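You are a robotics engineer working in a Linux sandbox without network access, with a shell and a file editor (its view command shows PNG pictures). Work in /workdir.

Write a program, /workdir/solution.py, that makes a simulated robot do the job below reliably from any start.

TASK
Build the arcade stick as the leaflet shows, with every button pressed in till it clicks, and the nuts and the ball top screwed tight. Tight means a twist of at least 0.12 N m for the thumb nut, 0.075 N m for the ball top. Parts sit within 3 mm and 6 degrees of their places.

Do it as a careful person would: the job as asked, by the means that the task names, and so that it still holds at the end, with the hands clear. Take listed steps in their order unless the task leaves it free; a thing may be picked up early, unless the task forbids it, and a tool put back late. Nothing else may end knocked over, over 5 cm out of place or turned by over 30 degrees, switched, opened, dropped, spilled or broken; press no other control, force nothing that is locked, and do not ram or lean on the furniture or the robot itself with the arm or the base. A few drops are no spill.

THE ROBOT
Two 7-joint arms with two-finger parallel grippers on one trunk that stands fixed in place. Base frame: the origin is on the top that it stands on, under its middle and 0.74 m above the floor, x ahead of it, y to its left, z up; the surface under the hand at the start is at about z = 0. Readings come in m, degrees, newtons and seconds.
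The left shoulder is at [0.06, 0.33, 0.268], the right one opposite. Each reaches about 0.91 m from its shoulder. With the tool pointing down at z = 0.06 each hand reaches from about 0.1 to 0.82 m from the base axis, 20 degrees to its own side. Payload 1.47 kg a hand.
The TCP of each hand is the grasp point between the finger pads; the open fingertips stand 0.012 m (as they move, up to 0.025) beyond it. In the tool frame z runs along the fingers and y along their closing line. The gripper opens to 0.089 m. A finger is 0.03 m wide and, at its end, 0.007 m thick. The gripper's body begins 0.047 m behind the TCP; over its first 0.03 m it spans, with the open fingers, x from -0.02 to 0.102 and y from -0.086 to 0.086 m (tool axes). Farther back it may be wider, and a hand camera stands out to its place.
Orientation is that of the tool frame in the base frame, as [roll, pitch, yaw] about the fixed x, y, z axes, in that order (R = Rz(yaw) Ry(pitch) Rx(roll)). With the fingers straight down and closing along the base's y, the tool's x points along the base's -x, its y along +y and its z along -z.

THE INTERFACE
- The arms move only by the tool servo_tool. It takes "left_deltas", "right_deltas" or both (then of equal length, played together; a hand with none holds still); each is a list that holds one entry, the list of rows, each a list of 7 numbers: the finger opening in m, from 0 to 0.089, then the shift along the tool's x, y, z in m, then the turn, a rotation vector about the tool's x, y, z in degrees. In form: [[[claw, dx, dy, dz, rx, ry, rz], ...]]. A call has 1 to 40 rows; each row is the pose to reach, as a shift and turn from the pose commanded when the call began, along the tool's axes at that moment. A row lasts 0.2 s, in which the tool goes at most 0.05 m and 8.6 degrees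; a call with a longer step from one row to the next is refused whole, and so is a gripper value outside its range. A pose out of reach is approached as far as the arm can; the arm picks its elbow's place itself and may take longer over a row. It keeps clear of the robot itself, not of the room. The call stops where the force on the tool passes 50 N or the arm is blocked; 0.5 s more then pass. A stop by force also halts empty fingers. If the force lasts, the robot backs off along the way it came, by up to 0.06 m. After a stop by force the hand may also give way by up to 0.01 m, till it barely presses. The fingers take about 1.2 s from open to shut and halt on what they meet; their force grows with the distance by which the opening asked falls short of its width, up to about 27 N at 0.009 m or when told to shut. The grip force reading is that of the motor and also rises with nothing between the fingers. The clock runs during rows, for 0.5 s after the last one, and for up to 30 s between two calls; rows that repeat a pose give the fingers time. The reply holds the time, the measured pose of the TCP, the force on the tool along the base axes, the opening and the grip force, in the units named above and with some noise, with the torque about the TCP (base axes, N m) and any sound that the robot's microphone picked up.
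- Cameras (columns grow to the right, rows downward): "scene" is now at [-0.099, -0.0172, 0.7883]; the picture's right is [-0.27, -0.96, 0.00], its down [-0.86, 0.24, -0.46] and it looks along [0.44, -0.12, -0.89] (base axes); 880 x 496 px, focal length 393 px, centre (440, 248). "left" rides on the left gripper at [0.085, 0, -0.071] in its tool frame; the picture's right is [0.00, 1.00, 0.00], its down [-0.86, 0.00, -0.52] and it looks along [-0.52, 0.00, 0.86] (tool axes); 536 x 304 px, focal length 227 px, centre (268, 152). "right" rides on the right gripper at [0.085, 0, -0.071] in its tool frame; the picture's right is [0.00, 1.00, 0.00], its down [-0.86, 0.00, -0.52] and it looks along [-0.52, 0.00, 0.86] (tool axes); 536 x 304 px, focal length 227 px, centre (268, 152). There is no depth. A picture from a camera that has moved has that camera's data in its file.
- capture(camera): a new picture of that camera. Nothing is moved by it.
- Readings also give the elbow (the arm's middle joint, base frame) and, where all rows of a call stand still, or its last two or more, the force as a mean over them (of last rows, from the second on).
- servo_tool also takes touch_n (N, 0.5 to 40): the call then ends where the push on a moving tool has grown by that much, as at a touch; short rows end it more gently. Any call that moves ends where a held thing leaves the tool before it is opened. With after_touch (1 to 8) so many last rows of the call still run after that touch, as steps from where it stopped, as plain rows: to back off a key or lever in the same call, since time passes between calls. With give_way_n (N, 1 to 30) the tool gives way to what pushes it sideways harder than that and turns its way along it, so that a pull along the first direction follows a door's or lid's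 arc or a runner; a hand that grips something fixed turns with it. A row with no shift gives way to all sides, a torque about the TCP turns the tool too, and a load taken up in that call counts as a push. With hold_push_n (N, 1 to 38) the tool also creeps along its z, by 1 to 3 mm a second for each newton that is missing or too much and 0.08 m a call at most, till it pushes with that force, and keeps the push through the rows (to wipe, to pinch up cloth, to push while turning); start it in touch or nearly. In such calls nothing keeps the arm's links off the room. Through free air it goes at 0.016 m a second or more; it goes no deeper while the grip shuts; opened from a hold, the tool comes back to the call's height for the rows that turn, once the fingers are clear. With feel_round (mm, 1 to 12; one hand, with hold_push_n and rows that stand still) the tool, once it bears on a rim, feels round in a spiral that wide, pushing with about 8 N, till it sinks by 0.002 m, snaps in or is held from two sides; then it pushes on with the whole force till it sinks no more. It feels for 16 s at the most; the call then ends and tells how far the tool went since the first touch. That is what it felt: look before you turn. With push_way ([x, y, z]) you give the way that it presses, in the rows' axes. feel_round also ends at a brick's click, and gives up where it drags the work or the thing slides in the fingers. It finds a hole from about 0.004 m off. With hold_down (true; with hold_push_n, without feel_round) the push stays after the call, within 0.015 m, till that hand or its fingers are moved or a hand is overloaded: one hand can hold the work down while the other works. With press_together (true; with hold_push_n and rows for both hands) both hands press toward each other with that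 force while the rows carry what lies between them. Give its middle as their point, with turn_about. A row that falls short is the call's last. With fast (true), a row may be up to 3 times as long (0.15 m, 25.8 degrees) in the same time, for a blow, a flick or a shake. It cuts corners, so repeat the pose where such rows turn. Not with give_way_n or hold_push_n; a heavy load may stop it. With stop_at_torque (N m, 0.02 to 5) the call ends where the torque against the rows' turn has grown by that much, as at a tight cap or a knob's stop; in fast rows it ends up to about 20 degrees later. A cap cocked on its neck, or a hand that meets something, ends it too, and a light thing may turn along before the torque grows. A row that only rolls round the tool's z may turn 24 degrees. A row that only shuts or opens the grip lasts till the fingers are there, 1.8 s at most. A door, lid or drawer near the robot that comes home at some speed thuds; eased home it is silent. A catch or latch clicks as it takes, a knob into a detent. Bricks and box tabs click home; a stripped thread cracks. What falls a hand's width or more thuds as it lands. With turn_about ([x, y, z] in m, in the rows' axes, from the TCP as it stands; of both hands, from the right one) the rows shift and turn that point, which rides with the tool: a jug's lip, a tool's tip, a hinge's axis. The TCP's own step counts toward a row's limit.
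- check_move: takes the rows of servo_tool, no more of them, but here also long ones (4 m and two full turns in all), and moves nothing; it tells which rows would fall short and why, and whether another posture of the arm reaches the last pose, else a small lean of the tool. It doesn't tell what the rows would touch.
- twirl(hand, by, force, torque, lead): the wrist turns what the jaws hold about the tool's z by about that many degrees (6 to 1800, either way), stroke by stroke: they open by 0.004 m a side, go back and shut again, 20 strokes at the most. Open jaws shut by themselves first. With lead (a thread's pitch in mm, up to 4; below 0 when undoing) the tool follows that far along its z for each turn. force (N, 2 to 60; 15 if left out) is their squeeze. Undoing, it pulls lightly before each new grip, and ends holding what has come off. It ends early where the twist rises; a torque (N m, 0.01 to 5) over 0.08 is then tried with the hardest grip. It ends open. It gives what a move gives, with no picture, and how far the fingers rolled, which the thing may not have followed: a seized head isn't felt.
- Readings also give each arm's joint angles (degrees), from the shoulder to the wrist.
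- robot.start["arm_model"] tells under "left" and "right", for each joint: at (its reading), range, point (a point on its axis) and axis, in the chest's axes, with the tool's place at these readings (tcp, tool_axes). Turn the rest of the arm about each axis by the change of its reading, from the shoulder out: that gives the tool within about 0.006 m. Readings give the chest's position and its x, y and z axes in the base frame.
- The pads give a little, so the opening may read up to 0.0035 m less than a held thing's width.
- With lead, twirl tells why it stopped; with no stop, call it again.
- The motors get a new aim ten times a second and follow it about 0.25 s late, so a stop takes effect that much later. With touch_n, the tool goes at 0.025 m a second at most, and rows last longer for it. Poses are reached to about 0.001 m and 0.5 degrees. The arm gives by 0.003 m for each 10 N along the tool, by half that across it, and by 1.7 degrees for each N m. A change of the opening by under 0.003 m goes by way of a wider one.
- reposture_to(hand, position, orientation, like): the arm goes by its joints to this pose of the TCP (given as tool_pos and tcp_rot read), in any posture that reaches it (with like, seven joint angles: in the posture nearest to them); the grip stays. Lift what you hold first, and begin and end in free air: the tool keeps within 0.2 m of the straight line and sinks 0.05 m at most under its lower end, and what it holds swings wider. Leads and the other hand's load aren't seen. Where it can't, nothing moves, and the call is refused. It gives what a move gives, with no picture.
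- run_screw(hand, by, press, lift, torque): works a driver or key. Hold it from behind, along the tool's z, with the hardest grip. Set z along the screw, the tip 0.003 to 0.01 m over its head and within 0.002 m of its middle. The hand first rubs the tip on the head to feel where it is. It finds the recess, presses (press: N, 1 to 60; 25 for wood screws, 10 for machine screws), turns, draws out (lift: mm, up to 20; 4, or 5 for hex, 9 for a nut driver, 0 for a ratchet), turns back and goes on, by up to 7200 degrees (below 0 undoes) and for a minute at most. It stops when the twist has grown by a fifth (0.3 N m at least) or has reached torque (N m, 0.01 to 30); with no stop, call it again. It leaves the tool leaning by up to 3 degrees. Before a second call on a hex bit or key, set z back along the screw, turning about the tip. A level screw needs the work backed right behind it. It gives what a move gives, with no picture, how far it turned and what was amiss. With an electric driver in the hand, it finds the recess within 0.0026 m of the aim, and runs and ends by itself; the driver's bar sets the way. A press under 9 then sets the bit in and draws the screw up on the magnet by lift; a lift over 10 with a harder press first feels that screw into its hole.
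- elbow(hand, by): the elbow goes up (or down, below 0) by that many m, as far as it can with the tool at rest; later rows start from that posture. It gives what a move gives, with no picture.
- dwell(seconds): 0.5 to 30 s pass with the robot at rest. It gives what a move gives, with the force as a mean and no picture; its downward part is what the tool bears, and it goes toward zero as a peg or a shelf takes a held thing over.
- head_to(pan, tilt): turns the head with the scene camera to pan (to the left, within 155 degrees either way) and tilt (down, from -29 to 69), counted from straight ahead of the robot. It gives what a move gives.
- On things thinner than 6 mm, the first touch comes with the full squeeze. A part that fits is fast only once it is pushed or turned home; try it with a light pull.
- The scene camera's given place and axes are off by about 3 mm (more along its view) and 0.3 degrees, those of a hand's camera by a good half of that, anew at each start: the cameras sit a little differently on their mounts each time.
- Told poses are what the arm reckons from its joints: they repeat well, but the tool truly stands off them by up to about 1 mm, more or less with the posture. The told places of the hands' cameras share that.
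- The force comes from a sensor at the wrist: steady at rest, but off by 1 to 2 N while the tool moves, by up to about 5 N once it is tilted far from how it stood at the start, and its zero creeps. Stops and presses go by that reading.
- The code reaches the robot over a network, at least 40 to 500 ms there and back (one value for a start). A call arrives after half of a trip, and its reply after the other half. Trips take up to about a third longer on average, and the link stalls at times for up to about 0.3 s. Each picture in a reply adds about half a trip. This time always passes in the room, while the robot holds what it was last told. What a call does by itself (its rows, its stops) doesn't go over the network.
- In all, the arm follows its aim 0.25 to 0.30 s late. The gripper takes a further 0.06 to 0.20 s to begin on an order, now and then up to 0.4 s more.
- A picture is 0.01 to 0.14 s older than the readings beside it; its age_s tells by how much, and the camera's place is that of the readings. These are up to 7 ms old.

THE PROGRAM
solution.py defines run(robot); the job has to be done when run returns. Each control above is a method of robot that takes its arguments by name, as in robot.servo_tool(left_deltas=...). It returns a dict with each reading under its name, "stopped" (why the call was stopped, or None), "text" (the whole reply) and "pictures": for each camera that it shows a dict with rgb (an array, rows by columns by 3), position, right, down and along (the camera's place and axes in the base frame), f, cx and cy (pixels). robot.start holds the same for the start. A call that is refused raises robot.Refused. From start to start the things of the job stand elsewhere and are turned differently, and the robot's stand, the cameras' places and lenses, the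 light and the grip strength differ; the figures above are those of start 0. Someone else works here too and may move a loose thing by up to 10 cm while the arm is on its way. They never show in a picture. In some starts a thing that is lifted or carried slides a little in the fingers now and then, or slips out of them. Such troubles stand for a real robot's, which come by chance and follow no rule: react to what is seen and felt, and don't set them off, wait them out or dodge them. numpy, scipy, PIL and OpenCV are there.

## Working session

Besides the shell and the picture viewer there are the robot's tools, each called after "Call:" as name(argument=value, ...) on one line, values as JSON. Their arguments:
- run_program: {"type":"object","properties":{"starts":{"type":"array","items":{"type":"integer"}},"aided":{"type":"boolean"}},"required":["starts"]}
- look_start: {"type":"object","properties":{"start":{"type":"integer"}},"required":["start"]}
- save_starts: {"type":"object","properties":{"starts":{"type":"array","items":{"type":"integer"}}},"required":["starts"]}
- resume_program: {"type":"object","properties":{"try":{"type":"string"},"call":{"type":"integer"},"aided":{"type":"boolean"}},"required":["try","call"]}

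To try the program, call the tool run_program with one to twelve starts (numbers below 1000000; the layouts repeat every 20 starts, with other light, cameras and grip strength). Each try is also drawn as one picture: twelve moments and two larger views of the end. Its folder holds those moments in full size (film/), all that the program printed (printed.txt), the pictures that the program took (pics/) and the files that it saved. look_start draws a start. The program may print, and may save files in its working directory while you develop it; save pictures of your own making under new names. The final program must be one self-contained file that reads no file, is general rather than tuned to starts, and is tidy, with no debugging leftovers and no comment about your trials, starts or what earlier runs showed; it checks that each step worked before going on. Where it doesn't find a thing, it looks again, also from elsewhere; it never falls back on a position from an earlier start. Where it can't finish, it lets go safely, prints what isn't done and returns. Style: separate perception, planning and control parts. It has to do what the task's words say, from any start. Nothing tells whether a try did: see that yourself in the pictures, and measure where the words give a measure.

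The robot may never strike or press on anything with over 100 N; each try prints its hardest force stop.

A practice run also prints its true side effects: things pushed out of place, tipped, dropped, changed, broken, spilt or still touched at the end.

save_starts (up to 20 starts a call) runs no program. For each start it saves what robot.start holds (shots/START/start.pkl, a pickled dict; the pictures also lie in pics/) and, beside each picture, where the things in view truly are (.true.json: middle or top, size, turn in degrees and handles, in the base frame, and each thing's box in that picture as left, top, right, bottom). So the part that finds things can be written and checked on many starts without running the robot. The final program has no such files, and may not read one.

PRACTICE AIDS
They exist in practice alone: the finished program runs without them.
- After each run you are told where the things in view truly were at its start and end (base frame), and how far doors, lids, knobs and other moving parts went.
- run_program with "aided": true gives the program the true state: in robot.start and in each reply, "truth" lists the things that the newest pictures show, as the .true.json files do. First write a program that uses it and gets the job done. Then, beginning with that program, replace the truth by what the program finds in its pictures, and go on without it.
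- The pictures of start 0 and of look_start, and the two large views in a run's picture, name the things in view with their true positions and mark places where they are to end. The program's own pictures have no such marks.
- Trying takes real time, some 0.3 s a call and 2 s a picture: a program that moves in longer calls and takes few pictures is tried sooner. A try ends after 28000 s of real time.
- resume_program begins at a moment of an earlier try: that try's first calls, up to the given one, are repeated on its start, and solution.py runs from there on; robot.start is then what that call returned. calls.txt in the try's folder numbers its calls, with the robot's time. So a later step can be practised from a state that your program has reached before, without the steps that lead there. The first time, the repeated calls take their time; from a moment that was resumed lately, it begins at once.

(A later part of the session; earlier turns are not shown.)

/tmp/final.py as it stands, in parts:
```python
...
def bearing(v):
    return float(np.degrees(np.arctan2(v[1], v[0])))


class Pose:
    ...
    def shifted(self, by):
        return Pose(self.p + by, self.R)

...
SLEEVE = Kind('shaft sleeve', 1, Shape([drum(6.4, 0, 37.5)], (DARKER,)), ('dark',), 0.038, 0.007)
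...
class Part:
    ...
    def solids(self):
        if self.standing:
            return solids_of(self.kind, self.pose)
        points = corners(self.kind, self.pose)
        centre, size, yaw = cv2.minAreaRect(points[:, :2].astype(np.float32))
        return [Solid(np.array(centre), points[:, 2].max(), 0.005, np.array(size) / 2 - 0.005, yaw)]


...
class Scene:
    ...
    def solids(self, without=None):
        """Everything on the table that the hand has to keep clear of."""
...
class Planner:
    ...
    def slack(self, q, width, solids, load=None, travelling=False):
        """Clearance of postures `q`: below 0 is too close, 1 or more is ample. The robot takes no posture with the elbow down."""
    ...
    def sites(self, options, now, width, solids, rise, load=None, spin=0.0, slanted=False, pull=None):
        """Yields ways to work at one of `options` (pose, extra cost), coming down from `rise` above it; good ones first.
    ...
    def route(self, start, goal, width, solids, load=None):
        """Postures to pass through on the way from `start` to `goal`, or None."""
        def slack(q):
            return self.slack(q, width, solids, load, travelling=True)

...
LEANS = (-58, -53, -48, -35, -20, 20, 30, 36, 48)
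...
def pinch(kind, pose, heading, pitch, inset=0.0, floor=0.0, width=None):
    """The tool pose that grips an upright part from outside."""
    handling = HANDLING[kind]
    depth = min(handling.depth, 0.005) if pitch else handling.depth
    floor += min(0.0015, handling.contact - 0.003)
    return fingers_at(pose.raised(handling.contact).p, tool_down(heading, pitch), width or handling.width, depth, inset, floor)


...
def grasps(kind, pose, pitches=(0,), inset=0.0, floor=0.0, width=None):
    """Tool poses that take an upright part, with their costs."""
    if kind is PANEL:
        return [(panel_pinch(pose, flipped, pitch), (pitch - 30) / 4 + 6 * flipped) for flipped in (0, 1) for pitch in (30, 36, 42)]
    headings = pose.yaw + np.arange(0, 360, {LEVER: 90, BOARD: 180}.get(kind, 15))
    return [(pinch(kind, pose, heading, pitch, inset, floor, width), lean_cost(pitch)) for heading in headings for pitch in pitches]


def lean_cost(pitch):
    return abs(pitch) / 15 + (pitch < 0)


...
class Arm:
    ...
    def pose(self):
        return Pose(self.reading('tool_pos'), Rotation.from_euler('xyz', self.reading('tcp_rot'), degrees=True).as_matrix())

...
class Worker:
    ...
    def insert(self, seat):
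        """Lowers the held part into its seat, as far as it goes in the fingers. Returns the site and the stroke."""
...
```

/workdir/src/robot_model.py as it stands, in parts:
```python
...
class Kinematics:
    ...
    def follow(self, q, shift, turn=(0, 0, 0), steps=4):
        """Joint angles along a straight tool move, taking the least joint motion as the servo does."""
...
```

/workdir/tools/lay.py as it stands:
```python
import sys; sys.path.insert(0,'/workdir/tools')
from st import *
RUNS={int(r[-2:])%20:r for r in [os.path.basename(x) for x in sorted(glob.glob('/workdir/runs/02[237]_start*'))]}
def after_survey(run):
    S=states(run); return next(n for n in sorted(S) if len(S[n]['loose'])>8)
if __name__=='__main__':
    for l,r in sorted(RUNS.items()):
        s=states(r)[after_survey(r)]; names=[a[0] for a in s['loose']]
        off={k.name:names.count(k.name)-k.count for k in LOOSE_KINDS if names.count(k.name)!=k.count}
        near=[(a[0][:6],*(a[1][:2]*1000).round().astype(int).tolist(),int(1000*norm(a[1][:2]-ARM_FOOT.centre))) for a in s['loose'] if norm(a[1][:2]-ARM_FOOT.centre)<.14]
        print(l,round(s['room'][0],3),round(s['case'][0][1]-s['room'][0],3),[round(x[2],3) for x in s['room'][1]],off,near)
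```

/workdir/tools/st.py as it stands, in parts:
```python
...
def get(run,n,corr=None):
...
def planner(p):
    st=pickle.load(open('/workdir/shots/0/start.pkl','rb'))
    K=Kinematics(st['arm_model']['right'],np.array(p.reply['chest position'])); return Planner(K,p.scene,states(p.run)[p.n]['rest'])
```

```bash
cd /workdir && cat src/planning.py; cat tools/st.py; sed -n 318,360p runs/052_start155/log.txt | cut -c1-200
```

```text
from scene import *
# ============================================================================
# Planning: postures and routes
# ============================================================================

@dataclass
class Site:
    """A planned visit: the posture at the hover point, the tool poses there and at the work, and the line between them."""
    q: np.ndarray
    hover: Pose
    work: Pose
    way_up: np.ndarray
    cost: float


class Planner:
    """Chooses postures and joint-space routes for one arm that keep clear of the room, the things and the robot.

    It avoids the `shunned` postures, where the arm was held up, and the `bumped` tool poses, where the hand met something unseen.
    """

    LINK_MARGIN = (0.014, 0.045)
    PALM_MARGIN = (0.004, 0.025)
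    FINGER_MARGIN = (0.0005, 0.008)
    TRAVEL_MARGIN = (0.012, 0.03)
    SELF_MARGIN = (0.022, 0.034)
    FINGER_BULK = 0.009
    LINK_FLOOR = 0.09
    ELBOW_SWING = (85.0, 65.0)
    STRAIGHT_WRIST = 15.0
    CLUTTER_HEIGHT = 0.03
    LIMIT_MARGIN = np.array([8, 8, 8, 3, 8, 8, 10])

    def __init__(self, kin, scene, rest_of_robot):
        self.kin = kin
        self.scene = scene
        self.rest_of_robot = rest_of_robot
        self.shunned = []
        self.bumped = []
        self.random = np.random.default_rng(0)

    def slack(self, q, width, solids, load=None, travelling=False):
        """Clearance of postures `q`: below 0 is too close, 1 or more is ample. The robot takes no posture with the elbow down."""
        fingers = finger_spheres(width)
        hand = np.vstack([PALM_SPHERES, fingers] + ([] if load is None else [load]))
        centres, radii = self.kin.spheres(q, hand)
        n_links, n_palm = len(self.kin.link_of), len(PALM_SPHERES)
        link_of = np.r_[self.kin.link_of, np.full(len(hand), 6)]
        margin = np.array([self.LINK_MARGIN] * n_links + [self.PALM_MARGIN] * n_palm
                          + [self.FINGER_MARGIN] * (len(hand) - n_palm))
        margin[link_of == 5] = (0.01, 0.03)
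        if travelling:
            margin = np.maximum(margin, self.TRAVEL_MARGIN)
        gap = self.scene.room.distance(centres)
        floor = np.select([link_of == 0, link_of < 6], [-1.0, self.LINK_FLOOR], self.CLUTTER_HEIGHT if travelling else -0.01)
        floor[n_links:n_links + n_palm] = self.CLUTTER_HEIGHT if travelling else 0.01
        gap = np.minimum(gap, centres[..., 2] - floor)
        hand_centres = centres[..., n_links:, :]
        low, high = hand_centres.reshape(-1, 3).min(0), hand_centres.reshape(-1, 3).max(0)
        for solid in solids:
            reach = norm(np.array(solid.half)) + solid.radius + 0.06
            if solid.top > low[2] - 0.06 and norm(solid.centre[:2] - np.clip(solid.centre[:2], low[:2], high[:2])) < reach:
                gap[..., n_links:] = np.minimum(gap[..., n_links:], solid.distance(hand_centres))
        slack = ((gap - radii - margin[:, 0]) / (margin[:, 1] - margin[:, 0]))[..., link_of > 0].min(-1)

        others = np.vstack([self.rest_of_robot, self.kin.foot_guard])
        gaps = [self._gap(centres[..., link_of > 0, :], np.maximum(radii, self.FINGER_BULK)[link_of > 0], others[:, :3], others[:, 3])]
        for near, far in ((link_of <= 1, link_of >= 4), (link_of == 1, link_of == 3), (link_of == 2, link_of >= 5), (link_of == 3, link_of == 6)):
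            gaps.append(self._gap(centres[..., near, :], radii[near], centres[..., far, :], radii[far]))
        own = (np.min(gaps, 0) - self.SELF_MARGIN[0]) / (self.SELF_MARGIN[1] - self.SELF_MARGIN[0])
        elbow = (self.kin.elbow_swing(q) - self.ELBOW_SWING[0]) / (self.ELBOW_SWING[1] - self.ELBOW_SWING[0])
        return np.min([slack, own, elbow], 0)

    @staticmethod
    def _gap(a, ra, b, rb):
        a, b = a.astype(np.float32), b.astype(np.float32)
        square = np.sum(a * a, -1)[..., None] + np.sum(b * b, -1)[..., None, :] - 2 * a @ np.swapaxes(b, -1, -2)
        return (np.sqrt(np.maximum(square, 0)) - (ra[:, None] + rb).astype(np.float32)).min((-1, -2))

    def strain(self, q):
        """Penalty for postures near the joint limits or a singularity, with the wrist bent back or the elbow swung out."""
        near_limit = np.maximum(1 - self.kin.limit_gap(q) / (3 * self.LIMIT_MARGIN), 0) ** 2
        J = self.kin.jacobian(q) * np.array([1, 1, 1, 0.25, 0.25, 0.25])[:, None]
        weakest = np.sqrt(np.maximum(np.linalg.eigvalsh(J @ np.swapaxes(J, -1, -2))[..., 0], 0))
        axes, origins = self.kin.frames(q)
        swing, behind = axes[3][..., 2, 1], np.maximum(-0.15 - origins[3][..., 0], 0)
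        bent_back = q[..., 5] < self.STRAIGHT_WRIST
        return (4 * near_limit.sum(-1) + 8 * np.maximum(1 - weakest / 0.07, 0) ** 2 + 3 * swing ** 2 + 25 * behind + 4 * bent_back
                + np.maximum(np.abs(q[..., 1]) - 60, 0) / 5 + np.maximum(8 - np.abs(q[..., 1]), 0) / 5)

    def sites(self, options, now, width, solids, rise, load=None, spin=0.0, slanted=False, pull=None):
        """Yields ways to work at one of `options` (pose, extra cost), coming down from `rise` above it; good ones first.

        With `spin`, the tool must also be free to roll that many degrees to either side, and with `pull`, to shift by that.
        With `slanted`, it comes down on a line that leans half as much as the tool.
        """
        options = self._sift(options, width)
        if not options:
            return
        ways_up = np.array([UP - slanted * pose.R[:, 2] for pose, _ in options])
        ways_up /= ways_up[:, 2:]
        batches = [self.kin.postures(pose) for pose, _ in options]
        q = np.concatenate(batches)
        which = np.concatenate([np.full(len(b), k) for k, b in enumerate(batches)])
        fits = (self.kin.limit_gap(q) > self.LIMIT_MARGIN + spin * np.eye(7)[6]).all(1)
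        q, which = q[fits], which[fits]
        if not len(q):
            return
        cost = self.strain(q) + np.array([extra + 12 * self._bumps_at(pose) for pose, extra in options])[which]
        for posture in self.shunned:
            cost += 20 * (np.abs(q - posture)[:, :6].max(1) < 20)
        if now is not None:
            cost += np.abs(q - now)[:, :6].max(1) / 50 + np.abs(q - now)[:, 6] / 150
        slack = np.concatenate([self.slack(chunk, width, solids) for chunk in np.array_split(q, len(q) // 300 + 1)])
        order = np.argsort(np.where(slack > 0, cost + self._crowding(slack), np.inf))[:(slack > 0).sum()]
        for first in range(0, min(len(order), 900), 60):
            batch = order[first:first + 60]
            hovers, extra = self._approaches(q[batch], width, solids, rise * ways_up[which[batch]], load, spin, pull)
            for k in np.argsort(cost[batch] + extra)[:min(np.isfinite(extra).sum(), 4)]:
                work, way_up = options[which[batch[k]]][0], ways_up[which[batch[k]]]
                yield Site(hovers[k], work.shifted(rise * way_up), work, way_up, float(cost[batch[k]] + extra[k]))

    def _sift(self, options, width):
        """Those of the options, or some hundreds of them, at which the hand itself is clear of the room and the arm's foot."""
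        hand, guard = np.vstack([PALM_SPHERES, finger_spheres(width)]), self.kin.foot_guard[None]
        centres = np.array([tool(hand[:, :3]) for tool, _ in options]).reshape(-1, len(hand), 3)
        to_foot = self._gap(centres, np.maximum(hand[:, 3], self.FINGER_BULK), guard[:, :3], guard[:, 3])
        free = np.flatnonzero((to_foot > self.SELF_MARGIN[0]) & (self.scene.room.distance(centres) > hand[:, 3]).all(1))
        return [options[k] for k in (free if len(free) <= 800 else self.random.choice(free, 800, replace=False))]

    def _bumps_at(self, tool):
        return sum(norm(tool.p - other.p) < 0.015 and abs(tool.R[:, 1] @ other.R[:, 1]) > 0.8 for other in self.bumped)

    def can_sink(self, q, shift, way_up, width, solids):
        """Whether the tool can go on from posture `q` by `shift`, sideways first and then down."""
        down = shift[2] * way_up
        above = self.kin.follow(q, shift - down, steps=1)[-1]
        return self.slack(self.kin.follow(above, down, steps=5), width, solids).min() > -0.15

    def _approaches(self, q, width, solids, rise, load, spin, pull):
        """The hover postures that lead down to `q`, and their extra costs; infinite where the way isn't free."""
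        path = self.kin.follow(q, rise, steps=5)
        rolls = [self.kin.follow(q, np.zeros(3), way * spin * UP, steps=int(spin / 20) + 1) for way in (1, -1) if spin]
        checked = np.concatenate([path, *rolls] + ([] if pull is None else [self.kin.follow(q, pull)]))
        slack = np.minimum(self.slack(checked, width, solids).min(0), self.slack(path[-1], width, solids, load, True) + 0.01)
        ends = self.kin.frames(path[[0, -1]])[1][6]
        fits = (self.kin.limit_gap(checked) > self.LIMIT_MARGIN / 2).all((0, 2)) & (norm(ends[1] - ends[0] - rise) < 0.004)
        return path[-1], np.where(fits & (slack > 0), self._crowding(slack) + self.strain(path[-1]) / 2, np.inf)

    @staticmethod
    def _crowding(slack):
        return 8 * np.maximum(1 - slack, 0) ** 2

    def route(self, start, goal, width, solids, load=None):
        """Postures to pass through on the way from `start` to `goal`, or None."""
        def slack(q):
            return self.slack(q, width, solids, load, travelling=True)

        ends = np.array([start, goal])
        allowed = np.minimum(slack(ends) - 0.05, 0)

        def clear(a, b):
            line = np.linspace(a, b, int(np.abs(b - a).max() / 2.5) + 2)
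            near_end = np.abs(line[:, None] - ends).max(-1) < 25
            need = np.where(near_end, allowed, 0).min(1)
            coarse = slice(len(line) // 8, None, len(line) // 4 + 1)
            return bool((slack(line[coarse]) >= need[coarse]).all() and (slack(line) >= need).all())

        if clear(start, goal):
            return self._split([start, goal])
        lifted = [self.kin.follow(ends, h * UP)[-1] for h in (0.06, 0.14)]
        middle = [(pair[0] + pair[1]) / 2 for pair in lifted]
        for spread in (12, 30, 60):
            blend = self.random.random((150, 1))
            vias = lifted[0][0] * blend + lifted[0][1] * (1 - blend) + self.random.normal(0, spread, (150, 7))
            vias = np.vstack(middle + lifted + [vias])
            vias = vias[(self.kin.limit_gap(vias) > self.LIMIT_MARGIN / 2).all(1)]
            vias = vias[slack(vias) > 0.3]
            length = norm(vias - start) + norm(vias - goal) + 150 * (1 + self.kin.frames(vias)[0][6][:, 2, 2])
            vias = vias[np.argsort(length)[:30]]
            from_start, to_goal = [], []
            for via in vias:
                first, second = clear(start, via), clear(via, goal)
                if first and second:
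                    return self._split([start, via, goal])
                from_start += [via] * first
                to_goal += [via] * second
            for a, b in sorted(itertools.product(from_start, to_goal), key=lambda ab: norm(ab[0] - ab[1]))[:40]:
                if clear(a, b):
                    return self._split([start, a, b, goal])
        return None

    def _split(self, postures):
        """Cuts the legs that the robot would refuse: where the tool strays, and long ones with the wrist bent back."""
        result = []
        for a, b in zip(postures, postures[1:]):
            track = self.kin.frames(np.linspace(a, b, 15))[1][6]
            strays = norm(track - np.linspace(track[0], track[-1], 15)).max() > 0.14
            sinks = track[:, 2].min() < min(track[0, 2], track[-1, 2]) - 0.03
            awkward = min(a[5], b[5]) < self.STRAIGHT_WRIST and np.abs(b - a)[:6].max() > 40
            result += self._split([a, (a + b) / 2, b]) if strays or sinks or awkward else [b]
        return result


import sys,os; sys.path.insert(0,'/workdir/tools'); sys.path.insert(0,'/workdir/src'); os.chdir('/tmp')
from vis import draw,save,loadpic,glob,time
from job import *
import pickle,functools
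np.set_printoptions(precision=2,suppress=True,linewidth=190)
KN={k.name:k for k in LOOSE_KINDS+[PANEL,CASE]}
@functools.lru_cache(None)
def states(run):
    out={}
    with open(glob.glob(f'/workdir/runs/{run}')[0]+'/states.pkl','rb') as f:
        while True:
            try: n,s=pickle.load(f); out[n]=s
            except EOFError: return out
def get(run,n,corr=None):
    S=states(run); s=S[n]; r=s['reply']
    files=sorted(glob.glob(f'/workdir/runs/{run}/pics/*_right.png'),key=lambda f:int(os.path.basename(f).split('_')[0]))
    files=files[len(files)-len(S):]; f=files[sorted(S).index(n)]
    tool=Pose(r['right_tool_pos'],Rotation.from_euler('xyz',r['right_tcp_rot'],degrees=True).as_matrix())
    p=Picture(loadpic(f),S[max(S)]['correction'] if corr is None else corr,np.vstack([s['rest'],s['spheres']]),[tool(x) for x in finger_pieces(r['right_width'])])
    sc=Scene(Room(*s['room'])); sc.case=s['case'] and Pose(*s['case']); sc.mounted=[(KN[k],Pose(x)) for k,x in s['mounted']]
    sc.loose=[Part(KN[a[0]],Pose(a[1],a[2]),*a[3:]) for a in s['loose']]; sc.homes={KN[k]:Pose(a,b) for k,a,b in s.get('homes',[])}; sc.upset={KN[k] for k in s.get('upset',[])}; p.truth=s.get('truth') or r.get('truth')
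    p.scene,p.tool,p.reply,p.file,p.n,p.run=sc,tool,r,f,n,run; p.load=s['load'] and Load(KN[s['load'][0]],Pose(*s['load'][1:]),tool)
    return p
def planner(p):
    st=pickle.load(open('/workdir/shots/0/start.pkl','rb'))
    K=Kinematics(st['arm_model']['right'],np.array(p.reply['chest position'])); return Planner(K,p.scene,states(p.run)[p.n]['rest'])
   press 7 1 0.6
  picture 546 1077.6 [ 313.  -435.7  125.6] [ -35.  -32.   13.  163.    9.   48. -136.]
   case [ 263.36 -378.71] -89.41 0.96 0.22
   sits white button [0.01 0.14] 0.52 1.0 colour 0.4
STEP shaft sleeve [-58  -6] 547 1079.3
 no grasp shaft sleeve [ 154.76 -316.52    0.  ]
 approach shaft sleeve [ 154.76 -316.52    0.  ] leaning 55 10.4 0.004 0.0 0.0 [0.   0.07 0.  ]
  picture 550 1092.0 [ 169.  -255.5  154.8] [  38.  -20.   30.  156.  -12.   92. -107.]
   seen [ 153.53 -315.96    0.  ] 0.0 1.08 
   dragged [ -0.48  70.2  -29.55] [-0.4 -0.1 -0.6] [ 36.  14.  31. 153. -25.  72. -85.]
SEEK shaft sleeve [ 153.04 -245.62] 554
  picture 558 1112.2 [ 189.1 -245.7  185.7] [  42.  -40.  -22.  156.    0.   89. -152.]
   strays shaft sleeve [(157, -284, 4, 47, 0.97, 1.0), (157, -284, 5, 46, 0.97, 1.0), (156, -306, 0, 0, 0.7, 1.0), (156, -286, 0, 0, 0.61, 1.0)]
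  picture 561 1118.0 [ 173.6 -192.9   86.9] [  40.  -40.   -1.  174.   11.   58. -147.]
  picture 564 1122.3 [ 187.2 -315.5  109.1] [  20.  -41.  -34.  168.   -8.   76. -148.]
  picture 568 1132.6 [ 255.2 -334.4   87.4] [ 18. -37.  -9. 173. -20.  56. 144.]
   identify shaft sleeve [ 155.25 -318.34    7.35] axis [ 0.02  1.   -0.  ] 90.1 0.92 1.0
    
 no grasp shaft sleeve [ 155.25 -318.34    7.35]
     # 570 reposture_to 1154.8 ['stopped (right hand): the held thing left the tool'] [-0.5 -0.2 -0.8]
   posture off [ 22.7 -33.4 -10.1 166.1 -13.5  53.4 100.1] [ 30. -22. -10. 153.  -7.  59.  67.]
TROUBLE the arm was stopped: stopped (right hand): the held thing left the tool; the commanded pose is now the measured one 571
 no grasp shaft sleeve [ 155.25 -318.34    7.35]
 approach shaft sleeve [ 155.25 -318.34    7.35] leaning 55 18.7 0.004 0.0 0.0 [0.04 0.06 0.  ]
  picture 575 1179.6 [ 189.4 -239.8  130.5] [ 37.  -1.   5. 144.  -5.  92. -98.]
   fallen seen [0.35 0.83 0.  ] 0.99 1.0
   seen [ 155.6  -317.51    7.35] 0.1 2.0 
     # 577 servo_tool 1183.5 ['stopped in row 2 touch'] [ 0.1  0.  -0.7]
   sink short [ 7.34  8.59 18.02]
SEEK shaft sleeve [ 162.94 -308.92] 578
  picture 582 1191.1 [ 198.9 -309.   185.1] [  40.  -44.  -32.  156.  -11.   94. -156.]
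   strays shaft sleeve [(157, -281, 8, 90, 0.92, 1.0), (157, -289, 0, 0, 0.61, 1.0), (157, -312, 0, 0, 0.59, 1.0), (288, -284, 58, 46, 0.52, 1.0)]
  picture 585 1197.7 [ 173.1 -195.2   78. ] [  41.  -39.   -2.  176.   10.   55. -147.]
  picture 589 1203.3 [ 187.1 -318.    99.9] [  21.  -40.  -37.  169.  -10.   74. -148.]
  picture 592 1207.9 [ 260.4 -317.6   77.8] [ -28.  -44.   24.  177.   40.   55. -127.]
   identify shaft sleeve [ 155.47 -318.33    7.7 ] axis [0.02 1.   0.  ] 89.8 0.94 0.82
    
 no grasp shaft sleeve [ 155.47 -318.33    7.7 ]
 no grasp shaft sleeve [ 155.47 -318.33    7.7 ]
  picture 597 1238.2 [ 385.7 -134.2  185.3] [ -36.   18.   64.  114.   -0.   85. -148.]
  picture 600 1242.6 [ 386.1 -369.2  185.6] [ -85.   44.   95.  119.  -32.  100. -152.]
  picture 604 1248.7 [ 313.3 -604.1  184.7] [-78. -27.  18. 154.  52.  46. -95.]
  picture 607 1253.1 [ 154.1 -604.   185.5] [ -90.  -35.   -2.  159.   34.   62. -110.]
```

```bash
mkdir -p /tmp/w && cat > /tmp/w/a.py <<'EOF'
import sys; sys.path.insert(0,'/workdir/tools')
from st import *
p=get('052_start155',546); P=planner(p); sc=p.scene
part=[x for x in sc.loose if x.kind is SLEEVE][0]; print(part.pose.p, sc.case.p, sc.case.yaw)
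now=np.array(p.reply['right_joint angles'])
def tryit(name,options,width):
    t=time.time()
    s=list(itertools.islice(P.sites(options,now,width,sc.solids(part),0.095,slanted=True),8))
    print(name,len(options),round(time.time()-t,1),[(round(x.cost,1),round(180-x.work.tilt),round(bearing(x.work.R[:,0])),round(float(P.slack(P.kin.follow(x.q,-0.095*x.way_up)[-1][None],width,sc.solids(part))[0]),2)) for x in s[:4]])
for play in (0.014,0.008):
  for inset in (0.007,-0.007,0.0):
    tryit(f'coarse {play} {inset}',grasps(SLEEVE,part.pose,LEANS,inset),0.0136+play)
for inset in (0.007,-0.007,0):
    opts=[(pinch(SLEEVE,part.pose,h,pt,inset),lean_cost(pt)) for h in range(0,360,5) for pt in (-40,-28,-15,10,15,20,25,30,36,42,48)]
    tryit(f'fine {inset}',opts,0.0136+0.008)
EOF
cd /workdir && timeout 300 python3 /tmp/w/a.py; sed -n 1,200p src/robot_model.py | grep -n "foot_guard\|ARM_FOOT\|def postures" -A3 | head -60
```

```text
[ 0.15 -0.32  0.  ] [ 0.26 -0.38  0.  ] -89.43575830702378
coarse 0.014 0.007 216 0.0 []
coarse 0.014 -0.007 216 0.3 []
coarse 0.014 0.0 216 0.0 []
coarse 0.008 0.007 216 0.0 []
coarse 0.008 -0.007 216 0.3 [(19.7, 20, 15, 0.01), (19.7, 20, 15, 0.02), (19.8, 20, 15, 0.01), (19.9, 20, 15, 0.02)]
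coarse 0.008 0.0 216 0.0 []
fine 0.007 792 0.0 []
fine -0.007 792 1.0 [(17.7, 20, 10, 0.15), (17.8, 20, 10, 0.16), (17.8, 20, 10, 0.15), (18.0, 20, 10, 0.17)]
fine 0 792 0.0 []
66:        self.foot_guard = np.r_[self.shoulder + (0.014, 0, -0.208), 0.049]
67-
68-    def frames(self, q):
69-        """Axes and origins of the seven links; the last is the tool."""
--
120:    def postures(self, pose, step=4.0):
121-        """Joint angles, sampled along the arm's free motion, that put the tool at `pose`."""
122-        psi = np.radians(np.arange(0, 360, step))[:, None]
123-        z = pose.R[:, 2]
```

```bash
cat > /tmp/w/a.py <<'EOF'
import sys; sys.path.insert(0,'/workdir/tools')
from st import *
p=get('052_start155',546); P=planner(p); sc=p.scene
part=[x for x in sc.loose if x.kind is SLEEVE][0]; print(part.pose.p, sc.case.p, sc.case.yaw)
now=np.array(p.reply['right_joint angles'])
def tryit(name,options,width):
    t=time.time()
    s=list(itertools.islice(P.sites(options,now,width,sc.solids(part),0.095,slanted=True),8))
    print(name,len(options),round(time.time()-t,1),[(round(x.cost,1),round(180-x.work.tilt),round(bearing(x.work.R[:,0])),round(float(P.slack(P.kin.follow(x.q,-0.095*x.way_up)[-1][None],width,sc.solids(part))[0]),2),P.route(now,x.q,width,sc.solids()) is not None) for x in s[::2]])
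for dx in (0,-0.003,-0.006,0.004,0.008):
  pose=part.pose.shifted((dx,0,0)); print('dx',dx)
  tryit('coarse',grasps(SLEEVE,pose,LEANS,-0.007),0.0136+0.008)
  for inset in (-0.007,-0.0105):
    opts=[(pinch(SLEEVE,pose,h,pt,inset),lean_cost(pt)) for h in range(0,360,5) for pt in (6,12,16,20,25,30,42)]
    tryit(f'fine {inset}',opts,0.0136+0.008)
EOF
cd /workdir && timeout 300 python3 /tmp/w/a.py; cat tools/reach.py | head -60
```

```text
[ 0.15 -0.32  0.  ] [ 0.26 -0.38  0.  ] -89.43575830702378
dx 0
coarse 216 0.4 [(19.7, 20, 15, 0.01, True), (19.8, 20, 15, 0.01, True)]
fine -0.007 504 0.7 [(17.7, 20, 10, 0.15, True), (17.8, 20, 10, 0.15, True), (22.2, 20, 15, 0.04, True), (22.7, 20, 15, 0.04, True)]
fine -0.0105 504 1.1 []
dx -0.003
coarse 216 0.0 []
fine -0.007 504 0.2 []
fine -0.0105 504 0.7 [(18.1, 20, 10, 0.12, True), (18.1, 20, 10, 0.12, True)]
dx -0.006
coarse 216 0.0 []
fine -0.007 504 0.0 []
fine -0.0105 504 0.3 [(14.0, 25, 10, 0.08, True), (14.5, 25, 10, 0.08, True), (21.7, 25, 10, 0.08, True), (21.8, 25, 10, 0.08, True)]
dx 0.004
coarse 216 0.4 []
fine -0.007 504 0.9 []
fine -0.0105 504 1.3 []
dx 0.008
coarse 216 0.9 []
fine -0.007 504 1.6 []
fine -0.0105 504 1.8 []
import sys; sys.path.insert(0,'/workdir/tools')
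from lay import *
def best(P,options,q0,width,solids,rise,load=None,spin=0,slanted=False):
    for site in itertools.islice(P.sites(options,q0,width,solids,rise,load,spin,slanted),8):
        if P.route(q0,site.q,width,P.scene.solids(),load) is not None: return site
def show(a): return f"{a and round(a.cost,1)}{'f' if a and a.q[5]<15 else ''}{'b' if a and abs(a.q[1])>62 else ''}"
def setup(l):
    run=RUNS[l]; p=get(run,after_survey(run)); P=planner(p); sc=p.scene; sc.room.wall_y=round(sc.case.p[1],2)-0.414
    q0=next(P.sites([(Pose(sc.case.p+(0.04,0.03,.17),tool_down(h)),0) for h in (150,180,210)],None,.04,[],0)).q
    return p,P,sc,q0
def layout(l,limit=8.0):
    p,P,sc,q0=setup(l); out=[]
    for kind,spot in STEPS:
        own=[x for x in sc.candidates(kind) if x.kind is kind]; seat=seat_at(kind,spot)
        if own:
            part=own[0]; r=[]
            for m in manners(part,3):
                r.append(best(P,m.options,q0,m.width+m.play,sc.solids(part),.095,slanted=not m.direct))
                if r[-1] and r[-1].cost<limit: break
            else: out.append(f"{kind.name[:6]}{(part.pose.p[:2]*1000).round().astype(int).tolist()} "+'/'.join(map(show,r)))
            sc.take(part)
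        sc.mounted.append((kind,seat))
    print(l,'; '.join(out),flush=True)
if __name__=='__main__':
    for l in eval(sys.argv[1]):
        if l in RUNS: layout(l)
```

```bash
cd /workdir; for r in 153 154; do echo == $r; awk '/STEP shaft sleeve/,/STEP dust washer/' runs/052_start$r/log.txt | grep -v picture | cut -c1-170 | head -60; done; grep -h "TROUBLE\|DOUBT" runs/052_start16*/log.txt; grep -c "   dab" runs/052*/log.txt
```

```text
== 153
STEP shaft sleeve [-58  -6] 690 1212.7
 approach shaft sleeve [ 479.39 -251.77    0.  ]  0 1.8 0.0136 0.014 0.0 None
   seen [ 479.39 -251.75    0.  ] 0.0 1.21 
   grip 0.0135 [-0.69  0.05 -0.53]
 hover shaft sleeve 7.3 0.0
      held0 [ 0.93 -0.64  0.  ] 0.65 slid [ 0.11  2.   -4.25] 0.88
   held [-1.89 -0.67  4.26] [ 258.82 -219.21  125.95] 166.4 lean 0.1 0.88 0.62 
   case [ 265.8  -279.48] -88.72 0.92 0.39
     # 703 servo_tool 1234.2 ['stopped in row 8 touch'] [ 2.3 -0.8  0.8]
   left 35.8 [0.02 0.12] 
     # 704 servo_tool 1235.5 ['stopped in row 4 touch'] [ 2.3 -1.   0.6]
   left 35.8 [0.42 0.22] 
     # 705 servo_tool 1244.7 ['the right tool went since the first touch: [-0.0006, -0.0017, -0.0101]', 'stopped in row 2 (right hand): it sank and bears again, or is hel
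     # 706 servo_tool 1245.9 ['stopped in row 3 touch'] [ 2.4 -1.5  0.9]
      held0 [-1.08  3.32  0.  ] 0.7 slid [-1.43  4.62 -1.87] 0.69
   held [-4.83  0.08  1.89] [ 256.83 -218.06  123.58] 166.4 lean 0.3 0.69 0.66 
   case [ 265.52 -279.4 ] -88.72 0.94 0.4
     # 711 servo_tool 1251.5 ['stopped in row 6 touch'] [ 1.7 -1.2  1.5]
   left 41.7 [ 0.61 -0.01] 
     # 712 servo_tool 1252.9 ['stopped in row 4 touch'] [ 2.  -1.3  1.3]
   left 41.7 [ 0.81 -0.01] 
     # 713 servo_tool 1259.0 ['the right tool went since the first touch: [-0.0018, 0.0029, -0.0166]', 'stopped in row 2 (right hand): it sank and bears again, or is held
     # 714 servo_tool 1260.2 ['stopped in row 3 touch'] [ 2.3 -0.9  1.3]
      held0 [0.01 0.35 0.  ] 0.66 slid [-1.56  6.21 -8.85] 0.7
   held [-0.33 -0.11  0.  ] [ 257.26 -218.17  123.58] 166.5 lean 0.2 0.66 0.68 
   case [ 265.79 -279.44] -88.7 0.93 0.4
     # 719 servo_tool 1265.8 ['stopped in row 6 touch'] [ 1.9 -1.1  1.5]
   left 41.5 [ 0.48 -0.08] 
     # 720 servo_tool 1267.1 ['stopped in row 3 touch'] [ 2.2 -0.9  1.3]
   left 41.5 [0.88 0.22] 
     # 721 servo_tool 1273.1 ['the right tool went since the first touch: [-0.0022, 0.0014, -0.0145]', 'stopped in row 2 (right hand): it sank and bears again, or is held
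     # 722 servo_tool 1274.4 ['stopped in row 3 touch'] [ 2.3 -1.7  1.4]
   set down [ 260.08 -119.97   -1.44] 0 0 fall -1.5
TROUBLE the shaft sleeve does not go in 730
 hover shaft sleeve 4.6 0.0
   case [ 265.83 -279.26] -88.7 0.93 0.4
   sits shaft sleeve [ 2.81 -1.31] 0.32 1.0 colour 0.32
   sits shaft sleeve [ 2.81 -1.31] 0.32 1.0 colour 0.32
SEEK shaft sleeve [ 260.08 -119.97] 734
   strays shaft sleeve [(269, -145, 1, 39, 0.66, 1.0), (262, -124, 0, 0, 0.64, 1.0), (220, -176, 7, 90, 0.59, 0.49), (212, 108, 6, 45, 0.48, 1.0)]
   identify shaft sleeve [ 261.87 -123.43   -0.69] axis [ 0.01 -0.    1.  ] 0.4 0.87 1.0
    
 approach shaft sleeve [ 261.87 -123.43    0.  ]  0 0.4 0.0136 0.014 0.0 None
   fallen seen [0.38 0.36 0.  ] 0.96 1.0
   seen [ 262.25 -123.07    0.  ] 0.0 2.0 
   grip 0.0135 [ 0.05 -0.33  0.27]
 hover shaft sleeve 6.0 0.0
      held0 [ 0.44 -0.48  0.  ] 0.64 slid [-0.46  2.29 -4.43] 0.86
   held [-2.32 -0.21  4.43] [ 258.31 -219.    125.97] 166.6 lean 0.1 0.86 0.64 
   case [ 265.8 -279.6] -88.74 0.93 0.39
     # 760 servo_tool 1331.8 ['stopped in row 6 touch'] [ 1.7 -1.4  0.2]
   left 44.0 [0.39 0.25] 
     # 761 servo_tool 1333.9 ['stopped in row 8 touch'] [ 1.6 -1.2  0.5]
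   left 35.5 [0.89 0.35] 
     # 762 servo_tool 1341.5 ['the right tool went since the first touch: [-0.0008, 0.002, -0.04]', 'stopped in row 2 (right hand): it sank and bears again, or is held fr
   case [ 265.85 -279.58] -88.7 0.91 0.35
   sits shaft sleeve [0.59 0.12] 0.59 1.0 colour 0.63
   sits shaft sleeve [0.59 0.12] 0.59 1.0 colour 0.63
STEP dust washer [-58  -6] 767 1346.0
== 154
STEP shaft sleeve [-58  -6] 567 1127.8
 approach shaft sleeve [300.16  79.44   0.  ]  0 1.0 0.0136 0.014 0.0 None
   seen [299.56  80.09   0.  ] 0.0 1.08 
   grip 0.0137 [-0.36 -0.69 -0.53]
 hover shaft sleeve 7.4 0.0
      held0 [ 0.4 -0.1  0. ] 0.72 slid [-1.41 -0.45  2.32] 0.97
   held [ 1.49 -0.06 -2.31] [257.38 -21.07 132.92] 60.6 lean 0.1 0.97 0.5 
   case [266.09 -77.75] -89.4 0.84 0.55
     # 580 servo_tool 1148.8 ['stopped in row 6 touch'] [-0.8  0.1 -0.1]
   left 42.8 [0.2  0.65] 
     # 581 servo_tool 1150.3 ['stopped in row 4 touch'] [-0.6 -0.1  0.2]
   left 42.8 [0.3  0.85] 
     # 582 servo_tool 1157.6 ['the right tool went since the first touch: [0.0018, -0.0014, -0.011]', 'stopped in row 2 (right hand): it sank and bears again, or is held 
     # 583 servo_tool 1159.0 ['stopped in row 3 touch'] [-0.7 -0.3  0.2]
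      held0 [-2.12 -0.44  0.  ] 0.68 slid [-3.38 -0.71  2.08] 0.71
   held [ 3.46  0.22 -2.05] [257.45 -21.54 134.22] 60.6 lean 0.4 0.71 0.48 
   case [266.27 -77.52] -89.41 0.86 0.53
     # 588 servo_tool 1165.4 ['stopped in row 6 touch'] [-0.8 -0.1 -0.9]
   left 43.2 [-0.32 -0.05] 
     # 589 servo_tool 1166.9 ['stopped in row 4 touch'] [-0.7  0.1 -0.5]
   left 43.0 [0.18 0.15] 
     # 590 servo_tool 1177.5 ['the right tool went since the first touch: [-0.0027, -0.0019, -0.0053]', 'stopped in row 2 (right hand): it sank and bears again, or is hel
     # 591 servo_tool 1178.9 ['stopped in row 3 touch'] [-0.4 -0.1 -0.4]
      held0 [ 0.47 -0.07  0.  ] 0.69 slid [-1.63 -0.61  3.47] 0.94
   held [ 1.74 -0.15 -3.47] [255.6  -21.81 138.15] 60.2 lean 0.5 0.94 0.44 
   case [266.15 -77.51] -89.39 0.85 0.53
     # 596 servo_tool 1184.8 ['stopped in row 3 touch'] [-0.4 -0.1  0.2]
   left 55.8 [0.17 0.16] 
     # 597 servo_tool 1186.1 ['stopped in row 3 touch'] [-0.6 -0.3  0.2]
   left 55.8 [0.37 0.56] 
     # 598 servo_tool 1194.7 ['the right tool went since the first touch: [-0.0051, -0.0043, -0.0075]', 'stopped in row 2 (right hand): it sank and bears again, or is hel
     # 599 servo_tool 1196.2 ['stopped in row 4 touch'] [-0.7 -0.2  0.3]
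     # 605 servo_tool 1205.7 ['stopped in row 4 touch'] [-0.9 -0.2 -0.1]
   set down [320.38  89.78   7.58] 0 0 fall 7.6
TROUBLE the shaft sleeve does not go in 607
 hover shaft sleeve 6.0 0.0
   case [266.18 -77.34] -89.41 0.85 0.55
   sits shaft sleeve [1.31 1.41] 0.22 1.0 colour 0.34
   sits shaft sleeve [1.31 1.41] 0.22 1.0 colour 0.34
SEEK shaft sleeve [320.38  89.78] 611
   strays shaft sleeve [(324, 89, 0, 0, 0.85, 1.0), (324, 90, 0, 0, 0.85, 1.0), (348, -20, 7, 90, 0.54, 0.53), (265, -29, 56, 45, 0.53, 0.64)]
   identify shaft sleeve [322.26  90.36   1.18] axis [ 0.01 -0.01  1.  ] 0.6 0.93 1.0
    
 approach shaft sleeve [322.26  90.36   0.  ]  0 0.3 0.0136 0.014 0.0 None
   fallen seen [-0.06  0.11  0.  ] 0.9 1.0
   seen [322.2   90.48   0.  ] 0.0 2.0 
   grip 0.0137 [-0.1  -0.18 -0.03]
 hover shaft sleeve 5.4 0.0
      held0 [-0.28  1.41  0.  ] 0.88 slid [-0.56  2.27 -1.1 ] 0.92
   held [-1.44 -0.11 -0.  ] [259.55 -17.68 129.7 ] -104.4 lean 0.3 0.88 0.55 
   case [265.19 -76.68] -89.37 0.87 0.39
     # 637 servo_tool 1257.9 ['stopped in row 6 touch'] [-0.4  0.  -0.4]
   left 40.4 [ 0.39 -0.03] 
     # 638 servo_tool 1259.3 ['stopped in row 3 touch'] [-0.6  0.  -0.3]
   left 40.4 [0.69 0.37] 
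     # 639 servo_tool 1269.2 ['the right tool went since the first touch: [-0.0016, -0.0022, -0.0406]', 'stopped in row 2 (right hand): it sank and bears again, or is hel
   case [264.82 -76.36] -89.38 0.8 0.35
   sits shaft sleeve [-0.08 -0.21] 0.54 1.0 colour 0.7
   sits shaft sleeve [-0.08 -0.21] 0.54 1.0 colour 0.7
STEP dust washer [-58  -6] 644 1275.2
runs/052_start152/log.txt:1
runs/052_start153/log.txt:1
runs/052_start154/log.txt:6
runs/052_start155/log.txt:0
runs/052_start156/log.txt:1
runs/052_start157/log.txt:1
runs/052_start158/log.txt:1
runs/052_start159/log.txt:1
runs/052_start160/log.txt:11
runs/052_start161/log.txt:1
runs/052_start162/log.txt:2
runs/052_start163/log.txt:1
```

```bash
cd /workdir && for f in runs/052*/log.txt runs/048*/log.txt runs/047*/log.txt; do echo -n "$(echo $f | cut -d/ -f2) "; awk '/STEP shaft sleeve/,/STEP dust washer/' $f | grep -E "held0|   held |   left|first touch" | head -5 | sed -E 's/.*first touch: (\[[^]]*\]).*/FEEL \1/; s/   held (\[[^]]*\]).*/H\1/; s/   left ([-0-9.]+).*/L\1/; s/ +held0//' | tr -s ' ' | tr '\n' ' ' | cut -c1-200; echo; done; grep -n "def sight_held" -A32 src/finders.py
```

```text
052_start152  [-0.59 -0.74 0. ] 0.79 slid [-0.99 1.06 -2.04] 0.82 H[ 0.57 0.76 -0. ] L39.7 L39.7 FEEL [-0.0015, -0.0028, -0.0402] 

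052_start153  [ 0.93 -0.64 0. ] 0.65 slid [ 0.11 2. -4.25] 0.88 H[-1.89 -0.67 4.26] L35.8 L35.8 FEEL [-0.0006, -0.0017, -0.0101] 

052_start154  [ 0.4 -0.1 0. ] 0.72 slid [-1.41 -0.45 2.32] 0.97 H[ 1.49 -0.06 -2.31] L42.8 L42.8 FEEL [0.0018, -0.0014, -0.011] 

052_start155 
052_start156  [-0.28 -1.41 0. ] 0.8 slid [-0.73 0.43 -2.13] 0.9 H[1.29 0.65 0. ] L39.8 L39.8 FEEL [-0.0001, -0.0021, -0.0399] 

052_start157  [ 0.01 -2.04 0. ] 0.7 slid [-0.48 0.06 -3.15] 0.84 H[-0.18 0.45 3.15] L36.8 L36.8 FEEL [-0.0003, 0.0008, -0.04] 

052_start158  [-0.55 -1.26 0. ] 0.67 slid [-0.97 0.38 -2.5 ] 0.8 H[ 1.07 0.87 -0. ] L40.0 L40.0 FEEL [0.0014, -0.0022, 0.0002] 

052_start159  [-0.78 0.02 0. ] 0.78 slid [-2.28 -0.5 1.89] 0.95 H[ 0.75 0.22 -0. ] L40.1 L40.1 FEEL [-0.0026, -0.0004, -0.0399] 

052_start160  [-0.03 1.21 0. ] 0.79 slid [-0.69 2.36 -2.61] 0.93 H[-1.06 -0.59 0. ] L39.9 L39.9 FEEL [-0.0038, -0.0018, -0.0401] 

052_start161  [-0.43 0.26 0. ] 0.79 slid [-1.1 2.03 -2. ] 0.88 H[-0.37 0.35 0. ] L39.2 

052_start162  [ 2.38 -2.06 0. ] 0.53 slid [ 0.96 1.85 -3.76] 0.76 H[-1.53 -1.4 3.77] L36.9 L36.9 FEEL [-0.0023, 0.0018, -0.0399] 

052_start163  [0.54 0.1 0. ] 0.72 slid [-0.28 1.49 -1.95] 0.82 H[ 0.19 -0.52 0. ] L39.8 

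048_start140  [ 0.12 -1.44 0. ] 0.73 slid [-0.36 0.26 -2.67] 0.92 H[-0.35 0.28 2.67] L36.6 L36.6 FEEL [-0.0002, 0.0013, -0.04] 

048_start141  [ 0.67 -0.49 0. ] 0.75 slid [ 0.02 1.43 -2.23] 0.91 H[ 0.65 -0.52 0. ] L39.8 

048_start142  [-0.21 -0.25 0. ] 0.91 slid [-1.21 0.07 1.07] 0.98 H[ 0.14 -0.29 0. ] L39.8 

048_start143  [-0.26 -0.31 0. ] 0.5 slid [-2.06 0. 2.72] 0.79 H[ 2. -0.51 -2.72] L42.6 L42.6 FEEL [-0.0029, -0.0001, -0.0399] 

048_start144  [-0.05 -1.54 0. ] 0.74 slid [-0.46 0.23 -2.47] 0.9 H[ 1.47 0.47 -0.01] L39.5 

048_start145  [0.25 0.93 0. ] 0.77 slid [-1.13 0.53 1.65] 0.93 H[-0.49 0.83 0. ] L39.0 

048_start146  [-0.83 0.08 0. ] 0.57 slid [-1.73 2.02 -3.24] 0.79 H[-2.6 0.52 3.24] L45.2 L36.7 FEEL [-0.0019, 0.0024, -0.04] 

048_start147 
048_start148  [0.67 0.69 0. ] 0.71 slid [-0.03 2.7 -3.23] 0.93 H[-2.6 -0.68 3.24] L36.9 L36.8 FEEL [-0.0028, -0.0003, -0.0407] 

048_start149  [1.52 0.33 0. ] 0.65 slid [ 0.43 2.08 -2.93] 0.82 H[-1.57 -1.42 2.93] L37.1 L37.0 FEEL [-0.0019, 0.0015, -0.0399] 

048_start150  [0.2 0.09 0. ] 0.89 slid [-1.19 0.46 1.56] 0.98 H[-0.17 0.14 0. ] L39.9 L39.6 FEEL [-0.0013, -0.0038, 0.0006] 

048_start151  [-0.69 0.1 0. ] 0.79 slid [-1.12 0.35 0.59] 0.83 H[ 0.65 -0.25 0. ] L40.2 L40.1 FEEL [-0.0017, -0.0008, -0.0399] 

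047_start128  [ 0.08 -0.22 0. ] 0.8 slid [-0.34 1.41 -1.89] 0.92 H[ 0.23 -0.02 0. ] L39.2 

047_start129 
047_start130  [-1.06 0. 0. ] 0.66 slid [-1.74 1.88 -2.85] 0.86 H[-2.28 1.15 2.85] L37.0 L36.7 FEEL [-0.0045, 0.0009, 0.0008] 

047_start131  [-1.37 0.38 0. ] 0.6 slid [-2.97 0.72 2.31] 0.84 H[ 3.06 -0.07 -2.31] L51.0 L42.4 FEEL [-0.0035, 0.0005, -0.0398] 

047_start132  [-0.06 -0.86 0. ] 0.71 slid [-0.71 1.28 -2.25] 0.82 H[ 0.81 0.28 -0. ] L40.0 L40.0 FEEL [-0.0007, -0.0029, -0.04] 

047_start133  [0.11 0.12 0. ] 0.63 slid [-1.74 0.35 2.3 ] 0.96 H[ 1.74 0.34 -2.31] L42.2 L42.2 FEEL [-0.0033, -0.0013, -0.0403] 

047_start134  [-0.07 -1.26 0. ] 0.74 slid [-1.6 -2.07 2.02] 0.91 H[ 0.69 -1.06 0. ] L-0.3 

047_start135  [0.66 0.19 0. ] 0.65 slid [ 0.02 2.15 -2.19] 0.72 H[-0.02 -0.69 -0. ] L-0.1 

047_start136  [-0.01 -2. 0. ] 0.83 slid [-0.39 -0.56 -1.54] 0.91 H[ 1.92 0.54 -0. ] L39.9 L40.0 FEEL [-0.0018, -0.0015, -0.04] 

047_start137  [0.17 0.27 0. ] 0.75 slid [-0.39 2.44 -2.61] 0.92 H[-0.21 -0.23 0. ] L39.8 L40.0 FEEL [0.0003, -0.0019, -0.0398] 

047_start138  [-0.19 0.2 0. ] 0.81 slid [-1.01 0.01 0.93] 0.87 H[ 0.13 0.24 -0. ] L40.0 L40.0 FEEL [-0.0018, -0.0018, -0.04] 

047_start139  [ 0.37 -0.35 0. ] 0.84 slid [-0.62 -0.64 1.23] 0.92 H[-0.26 -0.43 0. ] L39.7 

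182:def sight_held(picture, kind, expected):
183-    """Fits a part that is held at about `expected` and may have slid down or swung in the fingers."""
184-    flat = SLIDE_AND_TURN if kind.symmetry else SLIDE
185-    starts = [search([picture], kind.shape, expected.raised(-slid * MM), 0.004, 0.0006) for slid in (0, 4, 8)]
186-    fit = refine([picture], kind.shape, starts[0], flat, count=300)
187-    slid = max((refine([picture], kind.shape, start, flat + (2,), count=300) for start in starts), key=lambda fit: fit.quality)
188-    log('      held0', (fit.pose.p - expected.p) / MM, round(fit.quality, 2), 'slid', (slid.pose.p - expected.p) / MM, round(slid.quality, 2))  # DEV
189-    if norm(fit.pose.p - expected.p) > 0.002 or fit.quality < 0.8 * slid.quality:
190-        fit = slid
191-    swung = refine([picture], kind.shape, fit.pose, flat + (2, 3, 4), count=300)
192-    return swung if kind is not BALL and swung.pose.tilt > 5 and swung.quality > fit.quality else fit
193-
194-
195-def overlap(kind, pose, other, other_pose):
196-    """Whether two parts could not both stand where they are said to."""
197-    return norm(pose.p[:2] - other_pose.p[:2]) < sum(k.radius or k.half[1] for k in (kind, other)) - 0.006
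198-
199-
200-# ============================================================================
201-# Perception: parts that have fallen and may lie any way
202-# ============================================================================
203-
204-PATCH_MIDDLE = {PANEL: (*LEVER_AT, 3), LEVER: (0, 0, 20), BOARD: (0, 0, 1), BALL: (0, 0, 14.85)}
205-STANCE_TILTS = {PANEL: (0, 9, 18), SLEEVE: (0, 45, 90), WASHER: (0, 20, 45), BALL: (0,)}
206-
207-
208-def patch_of(kind):
209-    """The middle of the part's patch of colour, in the part's frame."""
210-    return np.array(PATCH_MIDDLE.get(kind, (0, 0, kind.height / 2 / MM))) * MM
211-
212-
213-def least_colour(kind):
214-    return 0.01 if kind is PANEL else 0.6 * LEAST_COLOUR.get(kind, 0.45)
```

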